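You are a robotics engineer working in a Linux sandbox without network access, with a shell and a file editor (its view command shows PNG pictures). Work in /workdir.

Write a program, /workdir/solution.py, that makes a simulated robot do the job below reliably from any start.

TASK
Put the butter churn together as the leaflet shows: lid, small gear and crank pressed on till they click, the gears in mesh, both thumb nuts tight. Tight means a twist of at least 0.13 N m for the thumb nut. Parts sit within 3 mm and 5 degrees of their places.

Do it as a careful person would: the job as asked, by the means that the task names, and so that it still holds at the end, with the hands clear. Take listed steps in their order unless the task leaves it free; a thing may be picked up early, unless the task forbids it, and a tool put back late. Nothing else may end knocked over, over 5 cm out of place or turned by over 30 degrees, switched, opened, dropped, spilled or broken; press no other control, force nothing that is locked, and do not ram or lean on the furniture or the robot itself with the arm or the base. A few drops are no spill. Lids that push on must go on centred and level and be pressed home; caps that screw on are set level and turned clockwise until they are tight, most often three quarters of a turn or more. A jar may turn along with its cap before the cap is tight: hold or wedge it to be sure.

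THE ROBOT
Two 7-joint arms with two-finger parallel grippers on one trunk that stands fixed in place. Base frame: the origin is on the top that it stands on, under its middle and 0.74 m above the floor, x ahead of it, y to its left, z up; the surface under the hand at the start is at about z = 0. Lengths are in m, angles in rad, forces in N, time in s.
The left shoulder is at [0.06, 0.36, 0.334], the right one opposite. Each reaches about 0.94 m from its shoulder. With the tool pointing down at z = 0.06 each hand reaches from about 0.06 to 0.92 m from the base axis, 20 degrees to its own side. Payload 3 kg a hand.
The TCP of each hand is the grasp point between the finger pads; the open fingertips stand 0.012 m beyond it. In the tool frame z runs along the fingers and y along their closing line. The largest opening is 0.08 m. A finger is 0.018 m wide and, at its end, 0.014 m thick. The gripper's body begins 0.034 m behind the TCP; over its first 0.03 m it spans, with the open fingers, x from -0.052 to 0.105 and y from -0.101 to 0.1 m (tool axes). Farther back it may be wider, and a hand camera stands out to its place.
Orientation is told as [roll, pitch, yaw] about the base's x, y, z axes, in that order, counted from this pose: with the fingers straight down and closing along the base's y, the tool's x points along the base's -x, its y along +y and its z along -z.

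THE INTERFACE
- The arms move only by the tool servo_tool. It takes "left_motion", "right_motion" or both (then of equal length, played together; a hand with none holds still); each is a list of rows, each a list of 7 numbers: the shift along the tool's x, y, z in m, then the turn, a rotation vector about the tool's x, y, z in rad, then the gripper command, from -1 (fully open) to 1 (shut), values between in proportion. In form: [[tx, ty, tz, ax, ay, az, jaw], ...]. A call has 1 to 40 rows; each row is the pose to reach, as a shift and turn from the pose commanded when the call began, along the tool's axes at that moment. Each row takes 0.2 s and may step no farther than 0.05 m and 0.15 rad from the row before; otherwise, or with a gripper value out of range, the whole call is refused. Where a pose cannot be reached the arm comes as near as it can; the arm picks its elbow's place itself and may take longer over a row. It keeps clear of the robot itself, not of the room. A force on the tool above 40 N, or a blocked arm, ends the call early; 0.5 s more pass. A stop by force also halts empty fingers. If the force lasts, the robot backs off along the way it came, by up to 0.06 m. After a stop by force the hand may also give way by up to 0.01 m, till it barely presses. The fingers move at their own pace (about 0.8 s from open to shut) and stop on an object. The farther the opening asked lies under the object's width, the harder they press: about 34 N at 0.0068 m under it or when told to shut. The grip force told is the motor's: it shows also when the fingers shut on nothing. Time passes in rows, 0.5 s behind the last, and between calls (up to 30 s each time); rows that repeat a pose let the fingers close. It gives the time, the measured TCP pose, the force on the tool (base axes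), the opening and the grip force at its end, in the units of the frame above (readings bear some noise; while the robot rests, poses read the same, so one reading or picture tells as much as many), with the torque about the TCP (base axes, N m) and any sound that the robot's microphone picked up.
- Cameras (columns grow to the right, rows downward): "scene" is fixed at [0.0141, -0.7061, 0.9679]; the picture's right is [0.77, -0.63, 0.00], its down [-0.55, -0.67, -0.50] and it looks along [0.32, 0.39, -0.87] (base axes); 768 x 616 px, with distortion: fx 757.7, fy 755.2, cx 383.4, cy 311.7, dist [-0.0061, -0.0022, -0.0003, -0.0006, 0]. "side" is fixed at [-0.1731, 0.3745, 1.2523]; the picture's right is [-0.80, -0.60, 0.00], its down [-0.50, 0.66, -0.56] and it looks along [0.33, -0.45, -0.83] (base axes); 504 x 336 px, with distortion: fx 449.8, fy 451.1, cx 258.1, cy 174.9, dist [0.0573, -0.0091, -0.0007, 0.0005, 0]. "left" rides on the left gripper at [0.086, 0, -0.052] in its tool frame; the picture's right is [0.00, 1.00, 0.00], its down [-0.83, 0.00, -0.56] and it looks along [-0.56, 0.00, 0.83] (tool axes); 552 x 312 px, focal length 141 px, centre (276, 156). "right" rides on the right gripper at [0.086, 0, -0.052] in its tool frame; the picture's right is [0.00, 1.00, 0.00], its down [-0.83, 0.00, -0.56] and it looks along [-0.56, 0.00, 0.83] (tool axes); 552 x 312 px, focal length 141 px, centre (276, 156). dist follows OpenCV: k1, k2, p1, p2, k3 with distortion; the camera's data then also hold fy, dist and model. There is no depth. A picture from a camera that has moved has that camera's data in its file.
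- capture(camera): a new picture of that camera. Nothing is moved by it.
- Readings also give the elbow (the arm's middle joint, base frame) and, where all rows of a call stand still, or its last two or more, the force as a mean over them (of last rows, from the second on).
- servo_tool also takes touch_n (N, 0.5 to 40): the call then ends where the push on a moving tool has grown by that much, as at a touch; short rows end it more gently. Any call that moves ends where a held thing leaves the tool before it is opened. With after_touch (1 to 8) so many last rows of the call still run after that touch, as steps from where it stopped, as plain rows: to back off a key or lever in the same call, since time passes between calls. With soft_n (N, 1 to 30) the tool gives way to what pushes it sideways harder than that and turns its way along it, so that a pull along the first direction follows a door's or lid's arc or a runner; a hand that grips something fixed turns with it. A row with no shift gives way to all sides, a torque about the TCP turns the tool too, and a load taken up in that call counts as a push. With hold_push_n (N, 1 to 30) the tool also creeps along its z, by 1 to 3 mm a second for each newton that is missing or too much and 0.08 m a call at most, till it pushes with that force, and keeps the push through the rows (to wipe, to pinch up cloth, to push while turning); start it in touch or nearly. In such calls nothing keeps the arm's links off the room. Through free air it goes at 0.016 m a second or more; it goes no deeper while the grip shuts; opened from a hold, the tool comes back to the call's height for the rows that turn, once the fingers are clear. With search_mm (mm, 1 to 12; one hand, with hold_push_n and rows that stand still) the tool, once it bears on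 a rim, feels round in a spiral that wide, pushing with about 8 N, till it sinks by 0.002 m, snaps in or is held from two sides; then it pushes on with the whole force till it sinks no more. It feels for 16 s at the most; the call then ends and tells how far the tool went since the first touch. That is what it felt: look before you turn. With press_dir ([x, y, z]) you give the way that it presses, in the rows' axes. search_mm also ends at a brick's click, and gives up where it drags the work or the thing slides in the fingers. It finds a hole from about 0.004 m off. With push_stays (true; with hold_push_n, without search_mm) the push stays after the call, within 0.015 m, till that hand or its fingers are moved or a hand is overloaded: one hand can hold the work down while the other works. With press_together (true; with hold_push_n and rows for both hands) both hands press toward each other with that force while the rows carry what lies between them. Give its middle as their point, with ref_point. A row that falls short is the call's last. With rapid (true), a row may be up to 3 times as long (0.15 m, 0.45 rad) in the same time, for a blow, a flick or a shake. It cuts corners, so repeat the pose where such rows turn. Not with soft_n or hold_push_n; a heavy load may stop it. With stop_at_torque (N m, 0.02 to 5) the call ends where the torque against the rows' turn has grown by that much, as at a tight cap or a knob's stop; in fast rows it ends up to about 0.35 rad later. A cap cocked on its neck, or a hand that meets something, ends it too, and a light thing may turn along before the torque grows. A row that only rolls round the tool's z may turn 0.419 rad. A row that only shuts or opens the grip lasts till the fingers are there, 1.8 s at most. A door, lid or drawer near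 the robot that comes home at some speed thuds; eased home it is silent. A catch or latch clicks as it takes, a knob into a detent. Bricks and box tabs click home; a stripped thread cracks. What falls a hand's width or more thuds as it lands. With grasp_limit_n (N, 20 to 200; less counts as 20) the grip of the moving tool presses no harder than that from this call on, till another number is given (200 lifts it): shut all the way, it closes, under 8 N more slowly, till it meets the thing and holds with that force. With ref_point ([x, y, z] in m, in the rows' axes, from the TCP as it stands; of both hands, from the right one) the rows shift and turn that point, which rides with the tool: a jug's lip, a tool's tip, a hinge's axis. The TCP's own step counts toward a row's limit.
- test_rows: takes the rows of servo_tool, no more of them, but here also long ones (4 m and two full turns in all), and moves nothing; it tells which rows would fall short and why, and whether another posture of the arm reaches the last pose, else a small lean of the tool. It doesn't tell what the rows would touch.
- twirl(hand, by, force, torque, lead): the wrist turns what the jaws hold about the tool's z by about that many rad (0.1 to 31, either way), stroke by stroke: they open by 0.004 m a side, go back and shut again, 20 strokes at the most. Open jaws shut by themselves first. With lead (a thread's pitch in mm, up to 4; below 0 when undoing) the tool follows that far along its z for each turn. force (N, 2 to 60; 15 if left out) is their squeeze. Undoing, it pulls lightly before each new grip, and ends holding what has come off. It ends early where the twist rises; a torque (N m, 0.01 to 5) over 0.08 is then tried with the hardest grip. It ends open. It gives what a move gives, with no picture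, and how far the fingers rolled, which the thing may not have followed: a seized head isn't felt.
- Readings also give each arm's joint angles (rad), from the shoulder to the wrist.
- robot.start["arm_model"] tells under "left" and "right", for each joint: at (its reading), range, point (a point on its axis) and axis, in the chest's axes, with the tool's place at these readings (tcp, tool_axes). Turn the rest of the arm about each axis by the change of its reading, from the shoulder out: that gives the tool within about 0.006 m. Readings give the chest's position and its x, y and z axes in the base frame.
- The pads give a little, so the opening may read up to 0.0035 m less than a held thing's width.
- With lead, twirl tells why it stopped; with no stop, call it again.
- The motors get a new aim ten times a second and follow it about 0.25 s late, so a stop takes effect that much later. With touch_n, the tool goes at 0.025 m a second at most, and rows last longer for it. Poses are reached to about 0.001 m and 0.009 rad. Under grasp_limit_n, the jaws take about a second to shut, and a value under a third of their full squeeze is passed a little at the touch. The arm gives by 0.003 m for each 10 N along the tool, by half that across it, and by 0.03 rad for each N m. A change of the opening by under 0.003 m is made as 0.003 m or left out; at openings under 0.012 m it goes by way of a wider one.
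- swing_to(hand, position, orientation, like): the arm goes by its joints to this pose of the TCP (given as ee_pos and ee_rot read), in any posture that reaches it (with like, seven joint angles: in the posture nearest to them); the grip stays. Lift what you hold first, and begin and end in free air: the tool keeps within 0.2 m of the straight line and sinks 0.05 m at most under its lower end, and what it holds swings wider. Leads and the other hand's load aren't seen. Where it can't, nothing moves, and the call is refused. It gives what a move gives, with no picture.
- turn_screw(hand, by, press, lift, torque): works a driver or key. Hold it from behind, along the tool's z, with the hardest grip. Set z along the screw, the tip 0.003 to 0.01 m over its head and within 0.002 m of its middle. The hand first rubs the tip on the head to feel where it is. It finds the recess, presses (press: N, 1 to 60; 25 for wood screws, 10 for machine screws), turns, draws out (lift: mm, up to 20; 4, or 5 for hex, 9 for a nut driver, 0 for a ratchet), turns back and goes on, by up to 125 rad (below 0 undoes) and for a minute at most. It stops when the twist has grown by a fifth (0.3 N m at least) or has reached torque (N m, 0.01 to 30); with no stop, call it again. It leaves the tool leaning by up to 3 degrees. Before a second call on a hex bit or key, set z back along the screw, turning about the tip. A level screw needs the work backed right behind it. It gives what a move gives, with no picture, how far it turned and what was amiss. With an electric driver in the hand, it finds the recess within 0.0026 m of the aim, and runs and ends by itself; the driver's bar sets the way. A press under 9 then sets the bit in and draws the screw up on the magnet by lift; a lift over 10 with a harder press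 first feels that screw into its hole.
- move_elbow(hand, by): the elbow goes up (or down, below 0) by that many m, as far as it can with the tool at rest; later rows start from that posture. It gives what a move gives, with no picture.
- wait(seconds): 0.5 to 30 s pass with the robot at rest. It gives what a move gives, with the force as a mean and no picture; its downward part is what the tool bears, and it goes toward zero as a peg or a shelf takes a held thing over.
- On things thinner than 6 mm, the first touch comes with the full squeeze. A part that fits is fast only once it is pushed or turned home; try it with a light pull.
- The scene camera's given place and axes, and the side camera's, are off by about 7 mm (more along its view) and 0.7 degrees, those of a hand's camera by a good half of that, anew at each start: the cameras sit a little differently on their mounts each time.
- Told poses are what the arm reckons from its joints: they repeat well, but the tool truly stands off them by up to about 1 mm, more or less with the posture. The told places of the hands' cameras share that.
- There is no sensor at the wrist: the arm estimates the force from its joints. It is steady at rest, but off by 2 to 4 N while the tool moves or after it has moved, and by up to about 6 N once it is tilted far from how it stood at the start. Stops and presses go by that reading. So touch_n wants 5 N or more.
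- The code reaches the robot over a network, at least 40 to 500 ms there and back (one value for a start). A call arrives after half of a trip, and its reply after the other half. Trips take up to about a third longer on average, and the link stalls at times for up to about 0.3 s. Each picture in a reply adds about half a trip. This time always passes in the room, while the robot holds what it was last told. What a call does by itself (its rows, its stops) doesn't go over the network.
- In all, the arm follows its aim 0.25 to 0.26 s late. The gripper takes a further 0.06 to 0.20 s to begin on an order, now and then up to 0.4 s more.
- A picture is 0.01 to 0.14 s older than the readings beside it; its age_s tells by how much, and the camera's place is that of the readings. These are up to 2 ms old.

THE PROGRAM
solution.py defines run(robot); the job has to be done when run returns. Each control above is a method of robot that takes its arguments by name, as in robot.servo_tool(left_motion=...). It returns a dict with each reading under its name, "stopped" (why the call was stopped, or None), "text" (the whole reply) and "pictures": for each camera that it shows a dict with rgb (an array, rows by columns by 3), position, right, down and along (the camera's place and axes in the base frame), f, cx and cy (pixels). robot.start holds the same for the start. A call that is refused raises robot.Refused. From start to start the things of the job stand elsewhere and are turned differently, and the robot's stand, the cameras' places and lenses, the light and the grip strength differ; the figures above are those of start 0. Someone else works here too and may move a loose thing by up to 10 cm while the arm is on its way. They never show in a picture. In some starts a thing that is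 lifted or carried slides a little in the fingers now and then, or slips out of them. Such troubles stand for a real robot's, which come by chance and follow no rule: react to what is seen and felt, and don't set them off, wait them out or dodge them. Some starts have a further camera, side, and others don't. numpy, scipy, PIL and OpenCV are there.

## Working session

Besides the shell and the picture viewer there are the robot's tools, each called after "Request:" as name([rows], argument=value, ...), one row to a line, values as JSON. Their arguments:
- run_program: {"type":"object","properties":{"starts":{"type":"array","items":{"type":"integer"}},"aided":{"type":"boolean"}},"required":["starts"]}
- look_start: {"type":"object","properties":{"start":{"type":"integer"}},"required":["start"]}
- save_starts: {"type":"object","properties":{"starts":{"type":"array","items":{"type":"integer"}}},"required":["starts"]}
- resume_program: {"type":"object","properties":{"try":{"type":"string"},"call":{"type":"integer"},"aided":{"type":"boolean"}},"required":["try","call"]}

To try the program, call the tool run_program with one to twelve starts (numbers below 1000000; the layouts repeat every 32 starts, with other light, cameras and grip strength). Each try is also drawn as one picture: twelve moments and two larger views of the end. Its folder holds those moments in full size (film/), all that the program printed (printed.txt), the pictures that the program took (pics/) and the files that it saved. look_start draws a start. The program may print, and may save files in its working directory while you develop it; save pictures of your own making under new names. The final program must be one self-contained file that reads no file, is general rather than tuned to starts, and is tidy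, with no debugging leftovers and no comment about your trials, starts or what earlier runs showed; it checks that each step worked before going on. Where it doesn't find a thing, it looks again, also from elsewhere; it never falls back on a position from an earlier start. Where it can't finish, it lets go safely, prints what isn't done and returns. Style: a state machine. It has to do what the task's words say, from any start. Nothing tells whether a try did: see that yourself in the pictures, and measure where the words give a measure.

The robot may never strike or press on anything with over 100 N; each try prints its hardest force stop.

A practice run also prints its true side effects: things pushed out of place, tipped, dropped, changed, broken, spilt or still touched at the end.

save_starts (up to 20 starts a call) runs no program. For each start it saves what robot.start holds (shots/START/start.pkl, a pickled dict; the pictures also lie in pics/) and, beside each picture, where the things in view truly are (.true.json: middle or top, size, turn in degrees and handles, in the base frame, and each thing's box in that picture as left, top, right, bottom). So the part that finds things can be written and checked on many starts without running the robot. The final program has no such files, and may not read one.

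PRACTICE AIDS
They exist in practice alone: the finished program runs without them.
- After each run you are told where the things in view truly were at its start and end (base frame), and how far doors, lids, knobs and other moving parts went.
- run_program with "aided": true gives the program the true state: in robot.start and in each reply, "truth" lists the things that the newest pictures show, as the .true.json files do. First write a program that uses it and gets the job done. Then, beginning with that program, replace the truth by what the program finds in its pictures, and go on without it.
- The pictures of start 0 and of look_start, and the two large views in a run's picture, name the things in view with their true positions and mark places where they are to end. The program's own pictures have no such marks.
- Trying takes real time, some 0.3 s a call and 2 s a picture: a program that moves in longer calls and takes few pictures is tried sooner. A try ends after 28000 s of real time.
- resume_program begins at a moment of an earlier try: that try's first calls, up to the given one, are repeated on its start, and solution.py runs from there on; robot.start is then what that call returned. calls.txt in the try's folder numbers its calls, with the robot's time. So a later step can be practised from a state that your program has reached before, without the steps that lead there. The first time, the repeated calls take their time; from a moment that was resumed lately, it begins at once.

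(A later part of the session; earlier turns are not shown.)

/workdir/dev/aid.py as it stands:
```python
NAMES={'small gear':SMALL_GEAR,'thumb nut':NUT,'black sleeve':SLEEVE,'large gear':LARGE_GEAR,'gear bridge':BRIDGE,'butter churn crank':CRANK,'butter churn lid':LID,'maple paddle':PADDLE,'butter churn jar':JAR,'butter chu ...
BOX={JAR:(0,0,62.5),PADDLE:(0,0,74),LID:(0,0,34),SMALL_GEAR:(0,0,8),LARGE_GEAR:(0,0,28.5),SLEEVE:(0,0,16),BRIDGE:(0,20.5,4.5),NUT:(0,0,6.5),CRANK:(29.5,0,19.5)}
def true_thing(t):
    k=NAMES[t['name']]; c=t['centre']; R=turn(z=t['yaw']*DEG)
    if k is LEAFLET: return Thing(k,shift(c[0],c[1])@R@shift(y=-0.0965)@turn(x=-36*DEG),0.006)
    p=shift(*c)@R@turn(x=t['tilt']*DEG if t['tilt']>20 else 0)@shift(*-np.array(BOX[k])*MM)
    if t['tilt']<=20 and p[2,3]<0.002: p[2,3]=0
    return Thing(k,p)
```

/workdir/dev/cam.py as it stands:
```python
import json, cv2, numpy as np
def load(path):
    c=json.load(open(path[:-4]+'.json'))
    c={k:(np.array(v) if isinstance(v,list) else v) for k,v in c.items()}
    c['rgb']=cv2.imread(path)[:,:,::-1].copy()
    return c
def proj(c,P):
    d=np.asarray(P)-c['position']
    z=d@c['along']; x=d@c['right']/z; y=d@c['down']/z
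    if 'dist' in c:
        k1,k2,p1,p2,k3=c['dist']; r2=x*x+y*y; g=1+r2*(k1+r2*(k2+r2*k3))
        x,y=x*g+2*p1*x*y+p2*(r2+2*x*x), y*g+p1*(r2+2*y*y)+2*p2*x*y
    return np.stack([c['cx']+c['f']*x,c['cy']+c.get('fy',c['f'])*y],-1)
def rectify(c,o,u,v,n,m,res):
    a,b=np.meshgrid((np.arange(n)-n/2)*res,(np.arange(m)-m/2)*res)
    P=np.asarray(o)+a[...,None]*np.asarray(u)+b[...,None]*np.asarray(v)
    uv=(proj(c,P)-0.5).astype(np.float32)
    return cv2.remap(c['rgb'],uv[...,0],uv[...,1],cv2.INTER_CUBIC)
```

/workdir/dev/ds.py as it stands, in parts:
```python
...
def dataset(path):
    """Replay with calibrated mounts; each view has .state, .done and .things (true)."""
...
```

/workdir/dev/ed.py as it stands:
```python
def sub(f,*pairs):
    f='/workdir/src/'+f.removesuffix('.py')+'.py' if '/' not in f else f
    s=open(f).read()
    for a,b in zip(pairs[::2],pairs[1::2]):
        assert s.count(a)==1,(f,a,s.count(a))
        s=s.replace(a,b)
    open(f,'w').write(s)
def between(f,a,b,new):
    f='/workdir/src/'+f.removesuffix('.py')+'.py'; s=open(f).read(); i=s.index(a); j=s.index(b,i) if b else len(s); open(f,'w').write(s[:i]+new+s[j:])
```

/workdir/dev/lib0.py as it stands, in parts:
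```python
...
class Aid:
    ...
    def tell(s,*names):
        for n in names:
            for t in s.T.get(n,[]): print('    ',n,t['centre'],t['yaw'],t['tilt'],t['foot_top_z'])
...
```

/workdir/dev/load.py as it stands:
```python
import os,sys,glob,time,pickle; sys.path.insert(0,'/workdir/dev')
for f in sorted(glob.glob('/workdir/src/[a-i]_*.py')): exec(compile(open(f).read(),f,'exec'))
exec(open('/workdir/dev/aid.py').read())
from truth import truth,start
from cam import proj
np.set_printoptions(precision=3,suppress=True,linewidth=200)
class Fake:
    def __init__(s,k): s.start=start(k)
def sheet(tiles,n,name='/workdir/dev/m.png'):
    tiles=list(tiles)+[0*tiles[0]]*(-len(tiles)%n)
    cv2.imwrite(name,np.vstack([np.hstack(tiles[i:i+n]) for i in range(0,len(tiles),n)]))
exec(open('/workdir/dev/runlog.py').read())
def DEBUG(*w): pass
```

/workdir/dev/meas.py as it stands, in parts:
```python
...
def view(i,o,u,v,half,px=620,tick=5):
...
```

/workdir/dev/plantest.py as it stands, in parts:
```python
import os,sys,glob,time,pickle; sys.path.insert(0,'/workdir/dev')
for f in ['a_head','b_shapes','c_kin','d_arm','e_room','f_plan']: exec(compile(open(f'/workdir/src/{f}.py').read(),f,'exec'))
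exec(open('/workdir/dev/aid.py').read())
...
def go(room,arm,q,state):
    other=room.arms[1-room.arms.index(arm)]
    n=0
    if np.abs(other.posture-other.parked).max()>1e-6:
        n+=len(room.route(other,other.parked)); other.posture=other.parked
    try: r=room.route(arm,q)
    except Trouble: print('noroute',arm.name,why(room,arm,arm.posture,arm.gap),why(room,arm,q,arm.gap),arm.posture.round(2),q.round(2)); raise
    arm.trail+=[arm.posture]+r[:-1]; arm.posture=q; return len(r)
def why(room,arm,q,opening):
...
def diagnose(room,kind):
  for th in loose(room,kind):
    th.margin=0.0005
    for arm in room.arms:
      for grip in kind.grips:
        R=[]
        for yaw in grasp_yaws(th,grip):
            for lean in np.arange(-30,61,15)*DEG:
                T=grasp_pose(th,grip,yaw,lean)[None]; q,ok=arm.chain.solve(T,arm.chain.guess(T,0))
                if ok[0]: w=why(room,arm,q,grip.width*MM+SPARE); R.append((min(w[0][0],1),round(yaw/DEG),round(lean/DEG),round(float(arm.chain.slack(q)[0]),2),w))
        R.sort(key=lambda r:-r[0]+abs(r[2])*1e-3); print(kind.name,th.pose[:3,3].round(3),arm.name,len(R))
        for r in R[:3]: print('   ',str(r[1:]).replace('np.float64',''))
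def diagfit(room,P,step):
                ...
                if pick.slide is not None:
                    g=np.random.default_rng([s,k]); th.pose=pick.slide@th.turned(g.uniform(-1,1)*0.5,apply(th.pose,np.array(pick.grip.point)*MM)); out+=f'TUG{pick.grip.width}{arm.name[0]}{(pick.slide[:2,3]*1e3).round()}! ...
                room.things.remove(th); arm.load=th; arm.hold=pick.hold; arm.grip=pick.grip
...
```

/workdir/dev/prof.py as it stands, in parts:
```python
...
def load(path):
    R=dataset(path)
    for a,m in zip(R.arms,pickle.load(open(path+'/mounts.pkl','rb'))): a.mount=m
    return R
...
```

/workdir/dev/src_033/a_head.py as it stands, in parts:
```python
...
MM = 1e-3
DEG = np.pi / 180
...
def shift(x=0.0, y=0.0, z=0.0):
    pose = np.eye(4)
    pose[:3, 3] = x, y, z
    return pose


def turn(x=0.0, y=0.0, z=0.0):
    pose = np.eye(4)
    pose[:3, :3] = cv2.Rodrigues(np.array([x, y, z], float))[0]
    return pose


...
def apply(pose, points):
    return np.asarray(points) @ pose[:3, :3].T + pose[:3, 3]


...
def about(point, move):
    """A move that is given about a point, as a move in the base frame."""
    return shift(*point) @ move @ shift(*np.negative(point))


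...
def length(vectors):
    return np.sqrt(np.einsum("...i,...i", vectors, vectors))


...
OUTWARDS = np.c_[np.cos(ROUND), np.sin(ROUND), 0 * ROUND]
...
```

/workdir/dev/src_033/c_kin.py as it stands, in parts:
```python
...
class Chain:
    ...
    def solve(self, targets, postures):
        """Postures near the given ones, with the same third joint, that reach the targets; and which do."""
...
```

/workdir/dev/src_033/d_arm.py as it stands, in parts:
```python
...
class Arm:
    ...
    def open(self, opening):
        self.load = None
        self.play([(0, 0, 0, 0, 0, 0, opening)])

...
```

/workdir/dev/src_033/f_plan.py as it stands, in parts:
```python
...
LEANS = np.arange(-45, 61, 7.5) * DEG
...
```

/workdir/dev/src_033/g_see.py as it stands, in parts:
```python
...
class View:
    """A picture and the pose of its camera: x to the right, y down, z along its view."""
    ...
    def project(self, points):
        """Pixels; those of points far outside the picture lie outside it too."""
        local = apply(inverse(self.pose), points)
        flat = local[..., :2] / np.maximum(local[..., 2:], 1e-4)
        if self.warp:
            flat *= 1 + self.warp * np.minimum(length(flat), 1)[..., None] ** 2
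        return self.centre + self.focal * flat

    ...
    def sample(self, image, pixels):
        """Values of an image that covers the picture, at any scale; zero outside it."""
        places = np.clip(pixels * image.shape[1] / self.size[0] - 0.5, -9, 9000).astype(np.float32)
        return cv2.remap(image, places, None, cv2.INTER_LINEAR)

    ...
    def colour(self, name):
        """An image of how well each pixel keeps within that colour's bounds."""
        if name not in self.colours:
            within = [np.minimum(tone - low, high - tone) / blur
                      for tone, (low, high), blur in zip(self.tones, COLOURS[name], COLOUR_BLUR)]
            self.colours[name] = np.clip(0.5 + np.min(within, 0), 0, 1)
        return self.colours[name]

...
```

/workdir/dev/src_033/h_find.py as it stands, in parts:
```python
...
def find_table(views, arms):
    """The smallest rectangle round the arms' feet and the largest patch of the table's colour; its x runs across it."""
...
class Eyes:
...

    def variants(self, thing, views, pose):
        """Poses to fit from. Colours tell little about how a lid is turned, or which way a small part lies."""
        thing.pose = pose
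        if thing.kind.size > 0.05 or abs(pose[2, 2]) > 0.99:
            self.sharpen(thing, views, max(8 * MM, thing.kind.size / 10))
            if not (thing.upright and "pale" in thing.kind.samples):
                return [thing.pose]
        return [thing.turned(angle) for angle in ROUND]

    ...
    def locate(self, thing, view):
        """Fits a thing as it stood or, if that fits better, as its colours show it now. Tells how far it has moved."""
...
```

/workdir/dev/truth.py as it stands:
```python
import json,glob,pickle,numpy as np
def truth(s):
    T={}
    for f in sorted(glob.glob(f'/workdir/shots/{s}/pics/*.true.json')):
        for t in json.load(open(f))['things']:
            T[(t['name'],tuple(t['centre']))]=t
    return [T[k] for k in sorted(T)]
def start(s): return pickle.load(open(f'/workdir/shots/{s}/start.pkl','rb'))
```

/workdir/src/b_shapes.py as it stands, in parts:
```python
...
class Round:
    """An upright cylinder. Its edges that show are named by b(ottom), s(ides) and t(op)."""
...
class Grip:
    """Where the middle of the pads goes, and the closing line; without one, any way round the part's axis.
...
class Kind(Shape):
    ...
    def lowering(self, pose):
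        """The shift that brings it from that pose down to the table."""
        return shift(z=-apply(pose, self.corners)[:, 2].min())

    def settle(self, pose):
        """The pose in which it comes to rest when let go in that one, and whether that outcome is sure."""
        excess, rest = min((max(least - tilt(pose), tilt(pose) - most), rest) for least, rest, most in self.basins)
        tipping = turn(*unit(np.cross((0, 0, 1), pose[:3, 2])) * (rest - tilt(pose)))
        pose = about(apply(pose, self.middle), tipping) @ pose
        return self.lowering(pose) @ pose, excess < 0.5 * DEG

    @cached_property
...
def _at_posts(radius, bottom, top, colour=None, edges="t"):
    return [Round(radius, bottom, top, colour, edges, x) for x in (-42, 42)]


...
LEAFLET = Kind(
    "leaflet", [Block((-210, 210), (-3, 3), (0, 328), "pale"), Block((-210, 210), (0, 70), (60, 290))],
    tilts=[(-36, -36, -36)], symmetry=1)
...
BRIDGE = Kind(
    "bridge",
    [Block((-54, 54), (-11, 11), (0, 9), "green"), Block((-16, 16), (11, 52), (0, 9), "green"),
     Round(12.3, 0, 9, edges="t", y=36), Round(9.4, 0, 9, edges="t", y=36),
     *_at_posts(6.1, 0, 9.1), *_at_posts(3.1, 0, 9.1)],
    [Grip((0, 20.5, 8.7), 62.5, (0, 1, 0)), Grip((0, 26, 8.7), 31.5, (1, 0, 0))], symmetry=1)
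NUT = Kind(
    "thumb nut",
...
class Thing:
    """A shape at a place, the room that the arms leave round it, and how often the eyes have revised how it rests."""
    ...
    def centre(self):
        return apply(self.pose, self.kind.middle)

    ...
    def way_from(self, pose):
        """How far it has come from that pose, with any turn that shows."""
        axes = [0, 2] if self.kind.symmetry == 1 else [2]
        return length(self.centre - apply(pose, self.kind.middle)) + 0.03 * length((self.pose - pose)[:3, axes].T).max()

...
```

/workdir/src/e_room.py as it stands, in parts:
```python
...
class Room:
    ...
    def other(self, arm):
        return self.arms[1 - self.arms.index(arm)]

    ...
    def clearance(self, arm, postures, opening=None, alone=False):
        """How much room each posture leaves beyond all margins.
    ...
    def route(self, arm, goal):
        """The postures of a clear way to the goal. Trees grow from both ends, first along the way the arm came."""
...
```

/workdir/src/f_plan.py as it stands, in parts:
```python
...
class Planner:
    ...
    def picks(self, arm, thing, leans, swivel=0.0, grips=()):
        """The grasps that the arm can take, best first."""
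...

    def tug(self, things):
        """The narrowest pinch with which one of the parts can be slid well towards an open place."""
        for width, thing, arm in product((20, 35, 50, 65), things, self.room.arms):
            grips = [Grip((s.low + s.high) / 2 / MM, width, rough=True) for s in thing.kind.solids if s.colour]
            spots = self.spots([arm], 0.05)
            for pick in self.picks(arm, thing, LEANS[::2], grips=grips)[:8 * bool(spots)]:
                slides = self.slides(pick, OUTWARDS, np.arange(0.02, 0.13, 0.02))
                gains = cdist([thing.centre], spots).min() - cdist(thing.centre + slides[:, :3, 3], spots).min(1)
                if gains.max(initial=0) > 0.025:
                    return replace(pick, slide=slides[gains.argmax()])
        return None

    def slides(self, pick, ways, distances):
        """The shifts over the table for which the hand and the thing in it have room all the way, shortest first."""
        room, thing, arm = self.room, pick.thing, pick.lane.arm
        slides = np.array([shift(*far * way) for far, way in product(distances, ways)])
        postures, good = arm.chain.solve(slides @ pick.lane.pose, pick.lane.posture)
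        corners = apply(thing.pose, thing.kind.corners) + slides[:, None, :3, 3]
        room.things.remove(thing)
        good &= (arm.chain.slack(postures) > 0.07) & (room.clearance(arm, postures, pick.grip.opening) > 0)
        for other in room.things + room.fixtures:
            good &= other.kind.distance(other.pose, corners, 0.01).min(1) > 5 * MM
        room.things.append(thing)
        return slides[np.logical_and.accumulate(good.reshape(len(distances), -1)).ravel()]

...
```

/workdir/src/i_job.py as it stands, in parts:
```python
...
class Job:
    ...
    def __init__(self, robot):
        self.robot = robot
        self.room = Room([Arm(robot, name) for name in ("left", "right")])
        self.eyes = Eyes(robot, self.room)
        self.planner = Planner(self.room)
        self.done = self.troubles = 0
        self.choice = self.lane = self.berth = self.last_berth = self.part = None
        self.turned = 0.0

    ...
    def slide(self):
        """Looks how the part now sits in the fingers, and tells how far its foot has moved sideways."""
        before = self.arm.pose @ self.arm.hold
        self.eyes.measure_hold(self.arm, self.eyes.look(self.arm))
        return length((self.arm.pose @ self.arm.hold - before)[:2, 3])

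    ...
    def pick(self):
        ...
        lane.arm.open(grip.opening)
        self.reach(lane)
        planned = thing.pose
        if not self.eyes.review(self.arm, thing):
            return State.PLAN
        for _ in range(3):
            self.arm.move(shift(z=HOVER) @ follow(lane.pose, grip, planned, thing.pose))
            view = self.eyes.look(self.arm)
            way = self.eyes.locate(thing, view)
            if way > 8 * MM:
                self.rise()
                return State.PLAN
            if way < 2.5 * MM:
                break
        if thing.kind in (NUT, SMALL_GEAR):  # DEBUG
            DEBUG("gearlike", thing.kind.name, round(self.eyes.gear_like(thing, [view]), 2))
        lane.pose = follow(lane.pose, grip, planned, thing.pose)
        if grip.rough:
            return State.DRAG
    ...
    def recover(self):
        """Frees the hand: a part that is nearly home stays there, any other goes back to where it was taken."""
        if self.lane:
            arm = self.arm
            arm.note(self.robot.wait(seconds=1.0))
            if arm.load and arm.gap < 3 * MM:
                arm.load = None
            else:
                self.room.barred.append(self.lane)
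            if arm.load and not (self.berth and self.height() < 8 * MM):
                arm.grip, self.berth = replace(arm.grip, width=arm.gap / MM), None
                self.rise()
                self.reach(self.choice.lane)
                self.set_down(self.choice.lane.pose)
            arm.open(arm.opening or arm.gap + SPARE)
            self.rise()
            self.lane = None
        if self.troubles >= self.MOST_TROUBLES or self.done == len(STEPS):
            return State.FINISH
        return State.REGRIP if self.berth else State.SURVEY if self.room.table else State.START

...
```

```bash
cd /workdir; export OMP_NUM_THREADS=1; python - <<'E'
exec(open('/workdir/dev/ed.py').read())
between('f_plan','''    def tug(self, things):''','''    def slides(self, pick''','''    def tug(self, things):
        """The best pinch for sliding one of the parts towards an open place; even the pinch alone turns it."""
        options = []
        for width, thing, arm in product((20, 35, 50, 65), things, self.room.arms):
            grips = [Grip((s.low + s.high) / 2 / MM, width, rough=True) for s in thing.kind.solids if s.colour]
            spots = [(0.5, 0, 0), *self.spots([arm], 0.05)]
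            for pick in self.picks(arm, thing, LEANS[::2], grips=grips)[:4]:
                slides = np.array([np.eye(4), *self.slides(pick, OUTWARDS, np.arange(0.02, 0.13, 0.02))])
                left = cdist(thing.centre + slides[:, :3, 3], spots).min(1)
                cost = pick.lane.cost + 100 * (left.min() + width * MM)
                options.append((cost, replace(pick, slide=slides[left.argmin()])))
        return min(options, key=first)[1] if options else None

''')
sub('f_plan','''            spots = [(0.5, 0, 0), *self.spots([arm], 0.05)]
''','''            spots = self.spots([arm], 0.0)
''')
sub('/workdir/dev/plantest.py','''!{room.leeway*1e3:.0f} '; continue''','''!{room.leeway*1e3:.0f} '; arm.posture=arm.chain.solve((pick.slide@pick.lane.top)[None],arm.posture)[0][0]; continue''',
'''        n+=len(room.route(other,other.parked)); other.posture=other.parked
''','''        try: n+=len(room.route(other,other.parked))
        except Trouble:
            print('nopark',other.name,why(room,other,other.posture,other.gap),other.posture.round(2),other.parked.round(2),arm.posture.round(2),arm.parked.round(2),room.clearance(other,np.array([other.posture,other.parked])))
            room.route(arm,arm.parked); arm.posture=arm.parked; room.route(other,other.parked); print('then ok')
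        other.trail.append(other.posture); other.posture=other.parked
''')
E
(RND=1 timeout 500 python dev/plantest.py 8 17 20 3 > /tmp/a.txt &  RND=2 timeout 500 python dev/plantest.py 9 12 22 > /tmp/b.txt; wait; cat /tmp/a.txt /tmp/b.txt) | cut -c1-400 | sed 's/park \[.*\]\] //;s/np.float64//g'
```

```text
8: *0padL lidL *180smaR~(-8,47:130) smaR~(-0,34:90) smaR~(37,-27:25)<2,2> smaR *112TUG35l[85. 85.]!0 larL~(-15,73:25) larL sleL *0sleR *0briL~(37,42:0)<2,2> briL<2,2> thuR[5.0] thuR~(-15,-10:0) thuR[5.0] *81craR~(45,-31:0) craR  15s
17: padL lidR *124TUG20l[71. 71.]!0 smaL~(-0,34:90) smaR~(7,10:90) smaR~(-30,36:20) smaR *0larL *90sleL sleR~(45,-36:5) sleR *0briL~(-0,4:1) briL *0thuR~(-23,-19:1) thuR[5.2] *180thuR~(45,-29:102) thuR~(45,-28:18) thuR[5.2] *81craR~(-30,55:0) craR  15s
20: *0padR *0lidR smaL~(7,7:0) smaL *112TUG20l[ 31. 116.]!0 larR~(45,-43:25) larR sleL *90sleR~(-23,59:8) sleR *0briL thuL[5.0] *180thuR~(45,-28:107) thuR~(45,-28:18) thuR[5.2] *0craR  18s
3: *112TUG65l[116.  31.]!0 TUG20l[-87. -50.]!0 padR~(-23,74:15) padR lidL *124smaR~(-8,27:90) smaR~(-30,37:23) smaR *0larL~(-38,-37:0) larL sleL *0sleR~(-15,-14:0) sleR *0briL~(37,38:0) briL *90thuL[5.0] thuR~(37,38:90) thuR~(45,-28:18) thuR[5.2] *81craR~(-23,57:3) craR  21s
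nopark right [((194.0), 'floor', 0), ((203.9), 'mast', 17), ((253.8), 'thumb nut', 0)] [ 0.52 -0.66  0.    1.93 -0.    1.87 -0.  ] [-1.57  0.07  0.    1.22 -0.    1.85 -1.57] [1.19 0.26 0.   1.99 0.71 1.3  0.85] [-0.26  0.07  0.    1.22  0.    1.85 -0.  ] [0.03522029 0.02552321]
then ok
9: padL *0lidR smaL *0larL *0sleL *0sleL *0briL~(45,43:0) briL thuR[3.9] *0thuL~(45,43:0)<1,3> thuL[5.0] *0craR  12s
12: *0padL *0SLIDE[-25.   7.] lidL smaL~(45,42:1) smaL larR *0sleR *90TUG20r[0. 0.]!6 TUG20r[0. 0.]!6 TUG20r[0. 0.]!6 TUG20r[0. 0.]!6 TUG35r[0. 0.]!6 TUG35r[0. 0.]!6 LOOP  26s
22: padL~(37,35:1) padL lidR *124smaR~(7,-27:92) smaR~(45,-25:23) smaR *112TUG35l[116.  31.]!0 larL~(-15,72:23)<2,2> larL *90sleL sleR~(-8,-12:90) sleR~(45,-35:13) sleR briR thuR[5.2] *0thuR[5.2] *81craR~(-30,48:1) craR  20s
```

```bash
cd /workdir; export OMP_NUM_THREADS=1; cat > dev/t40.py <<'E'
exec(open('/workdir/dev/ds.py').read())
out=[]
for path in sorted(sum([glob.glob('runs/'+p+'*') for p in sys.argv[1].split(',')],[])):
    try: R=dataset(path)
    except Exception as e: continue
    notes=[(e[0],e[3]) for e in R.log if e[1]=='note']
    for v in R.views:
        if v.done!=6 or v.state!='PICK': continue
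        loc=[w for n,w in notes if n==v.n and w[1]=='locate' and w[2]=='bridge']
        b=[t for t in v.truth or [] if t['name']=='gear bridge']
        if not loc or not b: continue
        pose=[w for w in loc[0] if isinstance(w,np.ndarray) and w.shape==(4,4)][0]
        d=length(pose[:3,3]-v.pose[:3,3])
        if d>0.19: continue
        v.tones; 
        out.append((path[5:],v.n,b[0]['tilt'],pose,v.rgb,np.array(v.tones),v.pose,v.focal,v.centre))
pickle.dump([(o[:5]+(o[5].astype(np.float16),)+o[6:]) for o in out],open(sys.argv[2],'wb')); print(len(out))
E
(timeout 570 python dev/t40.py 022,023,024,025,026 /tmp/br1.pkl & timeout 570 python dev/t40.py 027,028,029,030,033 /tmp/br2.pkl; wait)
```

```text
33Traceback (most recent call last):
  File "/workdir/dev/t40.py", line 4, in <module>
    try: R=dataset(path)
           ~~~~~~~^^^^^^
  File "<string>", line 8, in dataset
  File "/workdir/src/i_job.py", line 188, in survey
    missing = self.eyes.survey(kinds_after(self.done))
  File "/workdir/src/h_find.py", line 296, in survey
    self.tour(arm, enough)
    ~~~~~~~~~^^^^^^^^^^^^^
  File "/workdir/src/h_find.py", line 167, in tour
    room.travel(arm, postures[best])
    ~~~~~~~~~~~^^^^^^^^^^^^^^^^^^^^^
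  File "/workdir/src/e_room.py", line 181, in travel
    self.swing(arm, goal)
    ~~~~~~~~~~^^^^^^^^^^^
  File "/workdir/src/e_room.py", line 171, in swing
    arm.swing(posture)
    ~~~~~~~~~^^^^^^^^^
  File "/workdir/src/d_arm.py", line 109, in swing
    self.check(self.robot.swing_to(hand=self.name, position=pose[:3, 3].tolist(),
               ~~~~~~~~~~~~~~~~~~~^^^^^^^^^^^^^^^^^^^^^^^^^^^^^^^^^^^^^^^^^^^^^^^
                                   orientation=angles.tolist(), like=goal.tolist()))
                                   ^^^^^^^^^^^^^^^^^^^^^^^^^^^^^^^^^^^^^^^^^^^^^^^^
  File "<string>", line 33, in call
End
```

```bash
cd /workdir; export OMP_NUM_THREADS=1; sed -i 's/except Exception as e/except BaseException as e/' dev/t40.py; timeout 400 python dev/t40.py 023,024,025,026 /tmp/br1.pkl; cat > dev/t41.py <<'E'
exec(open('/workdir/dev/load.py').read())
D=sum([pickle.load(open(f,'rb')) for f in glob.glob('/tmp/br*.pkl')],[])
for name,n,tl,pose,rgb,tones,cam,f,c in D:
    v=View.__new__(View); v.rgb=rgb; v.arm=None; v.told=cam; v.focal=f; v.centre=c; v.warp=0; v.size=np.array(rgb.shape[1::-1]); v.colours={}; v.tones=list(tones.astype(np.float32))
    def ring(x,y,r): return v.project(apply(pose,np.array([x,y,9])*MM+r*MM*OUTWARDS))[None]
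    F=lambda im,*a: v.sample(im,ring(*a)).mean()
    br=v.colour('brass'); w=v.tones[0]
    plate=F(w,21,0,4)/2+F(w,-21,0,4)/2
    print(name,n,'T' if tl>90 else '-','brass',np.round([F(br,x,0,r) for r in (4.6,5.3) for x in(-42,42)]+[F(br,0,36,r) for r in(10.8,11.6)],2),'warm',np.round([F(w,x,0,5.3)-plate for x in(-42,42)]+[F(w,0,36,11.3)-plate],2))
E
python dev/t41.py
```

```text
27
023_start71 261 - brass [1.   0.32 1.   0.16 1.   1.  ] warm [0.98 0.29 0.82]
023_start71 317 - brass [1. 1. 1. 1. 1. 1.] warm [0.99 0.93 0.91]
023_start71 337 - brass [1. 1. 1. 1. 1. 1.] warm [0.87 0.82 0.96]
023_start77 256 - brass [1. 1. 1. 1. 1. 1.] warm [0.97 0.87 0.96]
023_start77 277 - brass [1.   0.99 1.   0.98 1.   1.  ] warm [0.79 0.51 0.65]
023_start78 269 - brass [1.   0.25 0.97 0.16 1.   1.  ] warm [0.61 0.4  0.82]
023_start78 288 - brass [1.   1.   1.   1.   0.97 0.97] warm [0.65 0.61 0.66]
024_start102 197 - brass [0.06 0.38 0.01 0.28 1.   1.  ] warm [0.36 0.42 0.78]
024_start102 199 - brass [0.35 0.79 0.26 0.69 1.   1.  ] warm [0.42 0.55 0.78]
024_start105 174 - brass [1. 1. 1. 1. 1. 1.] warm [0.99 0.95 0.95]
024_start105 193 - brass [1. 1. 1. 1. 1. 1.] warm [0.92 0.81 0.86]
024_start108 288 - brass [1.   1.   1.   1.   0.94 0.9 ] warm [0.7  0.63 0.65]
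024_start90 276 - brass [1.   0.   0.99 0.   0.78 0.75] warm [0.68 0.2  0.63]
024_start93 218 - brass [1. 1. 1. 1. 1. 1.] warm [0.84 0.82 0.84]
024_start93 239 - brass [1. 1. 1. 1. 1. 1.] warm [1.01 0.95 0.84]
024_start97 1268 - brass [0.86 1.   0.7  0.96 0.55 0.55] warm [0.43 0.55 0.39]
026_start103 200 - brass [1. 1. 1. 1. 1. 1.] warm [0.97 0.89 0.86]
026_start103 219 - brass [1. 1. 1. 1. 1. 1.] warm [0.85 0.64 0.79]
026_start103 272 - brass [0.99 0.93 0.91 0.77 0.58 0.57] warm [0.66 0.56 0.49]
026_start107 228 - brass [1. 1. 1. 1. 1. 1.] warm [0.98 0.95 0.93]
026_start107 247 - brass [1. 1. 1. 1. 1. 1.] warm [1.01 0.58 0.77]
026_start109 300 - brass [1.   1.   0.96 1.   1.   1.  ] warm [0.94 0.83 0.89]
026_start111 201 - brass [1. 1. 1. 1. 1. 1.] warm [1.04 0.79 0.98]
026_start111 203 - brass [1. 1. 1. 1. 1. 1.] warm [1.05 0.79 0.98]
026_start117 233 - brass [1. 1. 1. 1. 1. 1.] warm [0.91 0.93 0.87]
026_start117 252 - brass [1.   0.41 1.   0.29 1.   1.  ] warm [0.95 0.39 0.76]
026_start140 290 - brass [1.   1.   1.   0.99 0.84 0.83] warm [0.72 0.56 0.59]
028_start111 182 - brass [1. 1. 1. 1. 1. 1.] warm [1.03 0.79 0.98]
028_start111 184 - brass [1. 1. 1. 1. 1. 1.] warm [1.05 0.8  0.98]
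028_start117 401 - brass [1. 1. 1. 1. 1. 1.] warm [0.95 0.92 0.85]
028_start117 419 - brass [1.   0.42 1.   0.29 1.   1.  ] warm [0.96 0.4  0.75]
028_start161 256 - brass [1.   1.   0.99 1.   0.64 0.63] warm [0.49 0.59 0.47]
028_start174 326 - brass [1. 1. 1. 1. 1. 1.] warm [0.69 0.9  0.88]
028_start174 344 - brass [1.   1.   1.   1.   0.99 1.  ] warm [0.91 0.88 0.9 ]
028_start186 242 - brass [1. 0. 1. 0. 1. 1.] warm [0.8  0.09 0.69]
028_start186 263 - brass [1. 1. 1. 1. 1. 1.] warm [0.81 0.87 0.75]
029_start117 229 - brass [1. 1. 1. 1. 1. 1.] warm [0.82 0.78 0.9 ]
029_start117 290 - brass [1. 1. 1. 1. 1. 1.] warm [0.94 0.94 0.89]
029_start117 309 - brass [1.   0.35 1.   0.22 1.   1.  ] warm [0.95 0.36 0.76]
029_start169 236 - brass [1. 1. 1. 1. 1. 1.] warm [0.91 0.87 0.87]
029_start169 258 - brass [1. 1. 1. 1. 1. 1.] warm [0.78 0.92 0.83]
029_start169 316 - brass [1. 1. 1. 1. 1. 1.] warm [0.9  0.81 0.83]
029_start194 176 - brass [1.   0.99 0.99 0.94 1.   1.  ] warm [0.67 0.57 0.82]
029_start194 194 - brass [1.   1.   1.   1.   0.66 0.65] warm [0.59 0.57 0.46]
029_start202 422 - brass [1.   0.02 1.   0.   1.   0.99] warm [0.74 0.26 0.84]
029_start209 297 - brass [1. 1. 1. 1. 1. 1.] warm [0.97 0.96 0.94]
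029_start209 316 - brass [1.   1.   0.93 1.   1.   1.  ] warm [0.84 0.93 0.95]
029_start210 249 - brass [1.   0.98 1.   0.9  1.   1.  ] warm [1.02 0.56 0.77]
029_start210 267 - brass [1.   1.   1.   1.   0.94 0.86] warm [1.06 0.77 0.69]
033_start215 184 - brass [1. 1. 1. 1. 1. 1.] warm [1.08 0.95 0.96]
033_start216 194 - brass [1.   0.   1.   0.   1.   0.97] warm [ 0.89 -0.01  0.66]
033_start216 213 - brass [1.   0.99 1.   0.9  1.   1.  ] warm [0.87 0.53 0.74]
033_start217 196 - brass [1. 1. 1. 1. 1. 1.] warm [1.04 0.63 0.83]
033_start222 227 - brass [1. 1. 1. 1. 1. 1.] warm [0.96 0.89 0.87]
033_start222 246 - brass [1. 1. 1. 1. 1. 1.] warm [0.89 0.68 0.78]
033_start224 378 - brass [1. 1. 1. 1. 1. 1.] warm [1.08 1.03 1.09]
033_start224 401 - brass [1.   1.   1.   0.97 0.98 0.99] warm [1.11 0.92 0.94]
033_start224 455 - brass [1.   1.   1.   0.97 1.   1.  ] warm [1.11 0.93 0.91]
033_start224 507 T brass [0.67 0.37 0.52 0.27 0.29 0.12] warm [0.47 0.35 0.33]
033_start224 509 T brass [0.62 0.36 0.43 0.32 0.37 0.18] warm [0.42 0.35 0.35]
```

```bash
cd /workdir; export OMP_NUM_THREADS=1; python - <<'E'
exec(open('/workdir/dev/ed.py').read())
sub('b_shapes','''     Round(12.3, 0, 9, edges="t", y=36), Round(9.4, 0, 9, edges="t", y=36),
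     *_at_posts(6.1, 0, 9.1), *_at_posts(3.1, 0, 9.1)],
    [Grip((0, 20.5, 8.7), 62.5, (0, 1, 0)), Grip((0, 26, 8.7), 31.5, (1, 0, 0))], symmetry=1)
''','''     Round(12.3, 0, 9, edges="bt", y=36), Round(9.4, 0, 9, edges="bt", y=36),
     *_at_posts(6.1, 0, 9.1, edges="bt"), *_at_posts(3.1, 0, 9.1, edges="bt")],
    [Grip((0, 20.5, 8.7), 62.5, (0, 1, 0), fallen=False), Grip((0, 26, 8.7), 31.5, (1, 0, 0))],
    [(0, 0, 50), (84, 90, 96), (130, 180, 180)], symmetry=1)
BRIDGE.rests.pop()  # Its edges look the same when it lies upside down; only its rings tell.
BRIDGE_RINGS = MM * np.array([(x, y, 0) + radius * OUTWARDS
                              for x, y, radius in ((-42, 0, 5.3), (42, 0, 5.3), (0, 36, 11.3))])
''',
'''        return self.lowering(pose) @ pose, excess < 0.5 * DEG
''','''        known = self.symmetry != 1 or max(each[2, :2] @ pose[2, :2] for each in self.rests) > 0.9 * np.sin(rest) - 0.1
        return self.lowering(pose) @ pose, known and excess < 0.5 * DEG
''')
sub('h_find','''    def variants(self, thing, views, pose):''','''    def other_side_up(self, bridge, view):
        """Whether a flat bridge shows another side than was thought, which is put right. Its top has broad rings."""
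        rings = apply(bridge.pose, BRIDGE_RINGS) * (1, 1, 0) + (0, 0, 9 * MM)
        top_shows = view.sample(view.colour("brass"), view.project(rings)).mean(1).max() > 0.72
        DEBUG("rings", view.sample(view.colour("brass"), view.project(rings)).mean(1))
        wrong = abs(bridge.pose[2, 2]) > 0.99 and top_shows != bridge.upright
        if wrong:
            bridge.pose = about(bridge.centre, turn(*np.pi * bridge.pose[:3, 1])) @ bridge.pose
        return wrong

    def variants(self, thing, views, pose):''')
sub('i_job','''            way = self.eyes.locate(thing, view)
            if way > 8 * MM:
''','''            way = self.eyes.locate(thing, view)
            if way > 8 * MM or self.dropped is thing.kind is BRIDGE and self.eyes.other_side_up(thing, view):
''','''self.last_berth = self.part = None
''','''self.last_berth = self.part = self.dropped = None
''','''                arm.load = None
            else:''','''                self.dropped, arm.load = arm.load.kind, None
            else:''')
E
cat > dev/t42.py <<'E'
exec(open('/workdir/dev/ds.py').read())
L=[]
def DEBUG(*w):
    if w[0] in('locate','polish'): L.append(w[2])
for path in sorted(sum([glob.glob('runs/'+p+'*') for p in sys.argv[1].split(',')],[])):
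    try: R=dataset(path)
    except BaseException as e: continue
    notes=[(e[0],e[3]) for e in R.log if e[1]=='note']
    R.room.table=find_table(R.eyes.first,R.arms)
    for v in R.views:
        if v.done!=6 or v.state!='PICK': continue
        loc=[w for n,w in notes if n==v.n and w[1]=='locate' and w[2]=='bridge']
        if not loc: continue
        pose=[w for w in loc[0] if isinstance(w,np.ndarray) and w.shape==(4,4)][0]
        th=Thing(BRIDGE,shift(0.001,0.001)@pose); R.room.things=[t for t in v.things if t.kind is not BRIDGE and (t.centre[2]<0.1 or t.kind is LEAFLET)]+[th]; L.clear()
        try: way=R.eyes.locate(th,v)
        except Trouble as e: way=-1
        print(path[5:],v.n,f'd{length(pose[:3,3]-v.pose[:3,3]):.2f} old',loc[0][3],'new',L,f'way {th.way_from(pose)*1e3:.1f}', 'TROUBLE'*(way<0),flush=True)
E
(timeout 570 python dev/t42.py 024,026,027,028 >/tmp/a.txt & timeout 570 python dev/t42.py 029,033 > /tmp/b.txt; wait; cat /tmp/a.txt /tmp/b.txt | tr -d "'\"[]" | cut -c5-)
```

```text
Traceback (most recent call last):
  File "/workdir/dev/t42.py", line 18, in <module>
    print(path[5:],v.n,f'd{length(pose[:3,3]-v.pose[:3,3]):.2f} old',loc[0][3],'new',L,f'way {th.way_from(pose)*1e3:.1f}', 'TROUBLE'*(way<0),flush=True)
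                                                                                                                           ~~~~~~~~~^^~~~~~~
TypeError: can't multiply sequence by non-int of type 'numpy.bool'
Traceback (most recent call last):
  File "/workdir/dev/t42.py", line 18, in <module>
    print(path[5:],v.n,f'd{length(pose[:3,3]-v.pose[:3,3]):.2f} old',loc[0][3],'new',L,f'way {th.way_from(pose)*1e3:.1f}', 'TROUBLE'*(way<0),flush=True)
                                                                                                                           ~~~~~~~~~^^~~~~~~
TypeError: can't multiply sequence by non-int of type 'numpy.bool'
```

```bash
cd /workdir; export OMP_NUM_THREADS=1; sed -i "s/'TROUBLE'\*(way<0)/'TROUBLE'*int(way<0)/" dev/t42.py; (timeout 570 python dev/t42.py 024,026,027,028 >/tmp/a.txt & timeout 570 python dev/t42.py 029,033 > /tmp/b.txt; wait; cat /tmp/a.txt /tmp/b.txt | tr -d "'\"[]" | sed 's/_start/_/; s/, /,/g' | cut -c2-)
```

```text
24_102 197 d0.17 old np.float64(1.69) new (0,2.34),(2.46,1.69),(2.34,1.68) way 0.1 
24_102 199 d0.17 old np.float64(1.73) new (0,2.44),(2.56,1.73),(2.44,1.73) way 0.0 
24_105 172 d0.33 old np.float64(1.16) new (90,0.3),(1.04,1.16),(0.3,0.7) way 0.1 
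24_105 174 d0.15 old np.float64(1.36) new (90,-0.45),(1.89,1.36),(-0.45,0.57) way 0.1 
24_105 191 d0.31 old np.float64(1.45) new (90,0.3),(1.31,1.45),(0.3,0.82) way 0.1 
24_105 193 d0.13 old np.float64(1.66) new (90,-1.76),(1.24,1.65),(-1.76,0.63) way 0.1 
24_108 286 d0.33 old np.float64(1.45) new (1.47,1.45) way 0.7 
24_108 288 d0.17 old np.float64(1.68),np.float64(1.68) new (0,-0.32),(90,-1.39),(2.81,1.68),(-0.32,0.49) way 0.3 
24_90 274 d0.31 old np.float64(1.51) new (1.53,1.51) way 0.4 
24_90 276 d0.17 old np.float64(1.76),np.float64(1.76) new (90,-0.93),(2.85,1.76),(-0.93,0.36) way 0.3 
24_93 216 d0.32 old np.float64(1.58) new (90,0.76),(1.48,1.58),(0.76,1.19) way 0.1 
24_93 218 d0.15 old np.float64(1.63) new (90,-0.85),(1.91,1.63),(-0.85,0.62) way 0.1 
24_93 237 d0.31 old np.float64(1.29) new (90,-0.0),(1.31,1.29),(-0.0,0.53) way 0.0 
24_93 239 d0.13 old np.float64(1.38) new (90,-0.8),(2.45,1.39),(-0.8,0.52) way 0.0 
24_97 1266 d0.32 old np.float64(1.66) new (90,0.09),(1.8,1.65),(0.09,0.59) way 1.9 
24_97 1268 d0.16 old np.float64(1.82),np.float64(0.51) new (0,3.24),(90,-1.35),(3.36,1.8),(3.24,1.8) way 0.8 
26_103 198 d0.31 old np.float64(1.62) new (90,0.14),(1.6,1.62),(0.14,0.73) way 0.0 
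26_103 200 d0.14 old np.float64(1.57) new (90,-1.6),(1.97,1.56),(-1.6,0.4) way 0.1 
26_103 217 d0.31 old np.float64(1.34) new (90,0.13),(1.36,1.34),(0.13,0.63) way 0.4 
26_103 219 d0.15 old np.float64(1.48),np.float64(1.48) new (0,2.46),(90,-0.26),(2.58,1.48),(2.46,1.48) way 0.1 
26_103 270 d0.32 old np.float64(1.69),np.float64(1.68) new (1.82,1.68) way 3.0 
26_103 272 d0.16 old np.float64(1.73) new (90,-1.47),(2.84,1.69),(-1.47,0.23) way 1.8 
26_107 226 d0.32 old np.float64(1.53) new (90,0.34),(1.38,1.53),(0.34,0.79) way 0.1 
26_107 228 d0.15 old np.float64(1.59) new (90,-0.44),(2.19,1.59),(-0.44,0.57) way 0.0 
26_107 245 d0.31 old np.float64(1.57) new (1.77,1.56) way 0.1 
26_107 247 d0.14 old np.float64(1.66) new (0,2.91),(90,-1.77),(3.03,1.66),(2.91,1.66) way 0.1 
26_109 298 d0.31 old np.float64(1.62) new (90,0.19),(1.52,1.62),(0.19,0.78) way 0.3 
26_109 300 d0.13 old np.float64(1.75) new (90,-2.12),(1.72,1.74),(-2.12,0.48) way 0.6 
26_111 201 d0.13 old np.float64(1.49) new (90,-1.22),(2.32,1.5),(-1.22,0.51) way 0.1 
26_111 203 d0.13 old np.float64(1.48) new (90,-1.08),(2.44,1.48),(-1.08,0.52) way 0.0 
26_117 231 d0.32 old np.float64(1.41) new (90,0.35),(1.35,1.41),(0.35,0.81) way 0.1 
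26_117 233 d0.14 old np.float64(1.51) new (90,-0.86),(1.9,1.51),(-0.86,0.65) way 0.0 
26_117 250 d0.31 old np.float64(1.58) new (90,0.45),(1.78,1.58),(0.45,0.77) way 0.1 
26_117 252 d0.14 old np.float64(1.59),np.float64(1.59) new (0,2.42),(90,-1.87),(2.54,1.59),(2.42,1.59) way 0.0 
26_140 288 d0.33 old np.float64(1.63) new (1.73,1.64) way 1.2 
26_140 290 d0.17 old np.float64(1.76),np.float64(1.76) new (0,2.91),(3.03,1.74),(2.91,1.74) way 0.4 
28_111 182 d0.13 old (1.6,1.48) new (90,-1.09),(2.34,1.49),(-1.09,0.51) way 0.1 
28_111 184 d0.13 old (1.6,1.48) new (90,-1.2),(2.32,1.47),(-1.2,0.5) way 0.1 
28_117 399 d0.31 old (1.53,1.41) new (90,0.32),(1.4,1.41),(0.32,0.81) way 0.5 
28_117 401 d0.14 old (1.71,1.59) new (90,-1.12),(1.87,1.59),(-1.12,0.62) way 0.4 
28_117 417 d0.31 old (1.64,1.52) new (90,0.39),(1.68,1.52),(0.39,0.73) way 0.4 
28_117 419 d0.14 old (1.74,1.62) new (90,-1.83),(2.62,1.61),(-1.83,0.38) way 0.4 
28_161 254 d0.33 old (1.57,1.45) new (90,0.05),(1.47,1.45),(0.05,0.54) way 0.0 
28_161 256 d0.17 old (1.79,1.67) new (90,-1.08),(2.88,1.65),(-1.08,0.31) way 0.1 
28_174 324 d0.26 old (1.51,1.39) new (90,-0.09),(1.01,1.39),(-0.09,0.52) way 0.4 
28_174 326 d0.18 old (1.49,1.37) new (90,-0.74),(0.88,1.39),(-0.74,0.31) way 0.2 
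28_174 342 d0.32 old (1.53,1.41) new (90,0.28),(1.34,1.41),(0.28,0.72) way 0.8 
28_174 344 d0.14 old (1.59,1.47) new (90,-1.14),(1.99,1.5),(-1.14,0.6) way 0.4 
28_186 240 d0.31 old (1.79,1.67) new (90,0.37),(1.77,1.67),(0.37,0.93) way 0.1 
28_186 242 d0.14 old (1.81,1.69),(1.69,1.69) new (0,2.21),(90,-0.52),(2.33,1.69),(2.21,1.69) way 0.0 
28_186 261 d0.31 old (1.63,1.51) new (90,0.37),(1.66,1.51),(0.37,0.71) way 0.1 
28_186 263 d0.13 old (1.53,1.41) new (90,-0.46),(2.69,1.4),(-0.46,0.44) way 0.1 
29_117 227 d0.32 old (1.58,1.46) new (90,0.27),(1.53,1.45),(0.27,0.63) way 0.2 
29_117 229 d0.15 old (1.59,1.47) new (0,1.95),(90,-0.54),(2.08,1.47),(1.95,1.47) way 0.0 
29_117 288 d0.32 old (1.55,1.43) new (90,0.54),(1.4,1.43),(0.54,1.05) way 0.4 
29_117 290 d0.14 old (1.55,1.43) new (90,-1.06),(1.8,1.44),(-1.06,0.53) way 0.5 
29_117 307 d0.31 old (1.74,1.62),(1.62,1.62) new (90,0.56),(1.82,1.62),(0.56,0.87) way 0.6 
29_117 309 d0.14 old (1.78,1.66) new (90,-1.26),(2.71,1.67),(-1.26,0.44) way 0.7 
29_169 234 d0.34 old (1.59,1.47) new (90,0.54),(1.41,1.48),(0.54,0.95) way 0.1 
29_169 236 d0.16 old (1.59,1.47) new (90,-0.47),(2.18,1.49),(-0.47,0.55) way 0.1 
29_169 256 d0.33 old (1.51,1.39),(1.39,1.39) new (90,0.2),(1.43,1.4),(0.2,0.59) way 0.2 
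29_169 258 d0.16 old (1.51,1.39) new (90,-1.44),(2.39,1.41),(-1.44,0.3) way 0.2 
29_169 314 d0.31 old (1.4,1.28) new (90,-0.0),(1.15,1.29),(-0.0,0.61) way 0.5 
29_169 316 d0.13 old (1.4,1.28) new (90,-1.12),(1.99,1.27),(-1.12,0.49) way 0.6 
29_194 174 d0.26 old (1.84,1.72) new (90,-0.65),(1.76,1.72),(-0.65,0.34) way 0.1 
29_194 176 d0.16 old (1.94,1.82) new (2.94,1.83) way 0.1 
29_194 192 d0.32 old (1.83,1.71) new (1.88,1.71) way 0.0 
29_194 194 d0.16 old (2.02,1.9),(1.9,1.9) new (0,3.43),(90,-1.16),(3.56,1.9),(3.43,1.9) way 0.1 
29_202 420 d0.33 old (1.91,1.79) new (1.83,1.8) way 0.8 
29_202 422 d0.17 old (1.8,1.68) new (90,-2.02),(2.32,1.72),(-2.02,0.23) way 0.6 
29_209 295 d0.35 old (1.26,1.14) new (90,0.41),(0.7,1.14),(0.41,1.02) way 0.4 
29_209 297 d0.17 old (1.43,1.31) new (90,-0.44),(0.64,1.31),(-0.44,0.7) way 0.4 
29_209 314 d0.31 old (1.45,1.33) new (90,0.25),(1.03,1.33),(0.25,0.82) way 0.3 
29_209 316 d0.14 old (1.76,1.64) new (90,-1.76),(0.99,1.63),(-1.76,0.61) way 0.4 
29_210 247 d0.31 old (1.34,1.22) new (90,0.19),(1.32,1.22),(0.19,0.55) way 0.0 
29_210 249 d0.14 old (1.35,1.23) new (0,1.63),(90,-0.66),(1.75,1.22),(1.63,1.22) way 0.1 
29_210 265 d0.32 old (1.29,1.17) new (90,0.17),(1.12,1.17),(0.17,0.58) way 0.1 
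29_210 267 d0.15 old (1.27,1.15) new (90,-0.77),(1.13,1.15),(-0.77,0.39) way 0.1 
33_215 182 d0.31 old (1.69,1.57) new (90,0.3),(1.56,1.57),(0.3,0.79) way 0.1 
33_215 184 d0.13 old (1.74,1.62) new (90,-1.56),(2.23,1.65),(-1.56,0.56) way 0.1 
33_216 192 d0.30 old (1.74,1.62) new (90,0.63),(1.81,1.62),(0.63,0.98) way 0.0 
33_216 194 d0.14 old (1.59,1.47),(1.48,1.47) new (0,2.36),(90,-1.43),(2.48,1.48),(2.36,1.47) way 0.1 
33_216 211 d0.32 old (1.56,1.44) new (1.39,1.44) way 0.1 
33_216 213 d0.15 old (1.68,1.56),(1.56,1.56) new (90,-0.08),(2.54,1.56),(-0.08,0.58) way 0.1 
33_217 194 d0.32 old (1.62,1.5) new (90,0.36),(1.56,1.5),(0.36,0.73) way 0.1 
33_217 196 d0.14 old (1.41,1.29),(1.29,1.29) new (0,1.93),(90,-1.2),(2.05,1.3),(1.93,1.29) way 0.1 
33_222 225 d0.30 old (1.62,1.5) new (90,0.14),(1.49,1.5),(0.14,0.71) way 0.6 
33_222 227 d0.13 old (1.85,1.73) new (90,-1.95),(1.95,1.73),(-1.95,0.53) way 0.5 
33_222 244 d0.31 old (1.73,1.61) new (90,0.45),(1.7,1.6),(0.45,0.79) way 0.8 
33_222 246 d0.14 old (1.87,1.75),(1.75,1.75) new (0,3.14),(90,-0.27),(3.27,1.76),(3.14,1.76) way 0.3 
33_224 376 d0.33 old (1.53,1.41) new (90,0.51),(1.19,1.41),(0.51,1.05) way 0.6 
33_224 378 d0.15 old (1.42,1.3) new (90,-1.27),(0.76,1.3),(-1.27,0.56) way 0.6 
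33_224 399 d0.32 old (1.47,1.35) new (90,-0.02),(1.32,1.36),(-0.02,0.56) way 3.3 
33_224 401 d0.14 old (1.49,1.37) new (90,-0.72),(1.86,1.39),(-0.72,0.48) way 1.6 
33_224 453 d0.32 old (1.46,1.34) new (90,0.02),(1.31,1.35),(0.02,0.57) way 3.3 
33_224 455 d0.14 old (1.44,1.32),(1.32,1.31) new (0,1.75),(90,-1.36),(1.87,1.33),(1.75,1.33) way 1.6 
33_224 505 d0.32 old (1.21,1.09) new (90,0.33),(1.07,1.1),(0.33,0.84) way 3.2 
33_224 507 d0.14 old (1.15,1.03) new (90,-0.91),(1.16,1.04),(-0.91,0.45) way 1.4 
33_224 509 d0.14 old (1.17,1.05) new (90,-0.68),(1.34,1.05),(-0.68,0.5) way 1.3 
```

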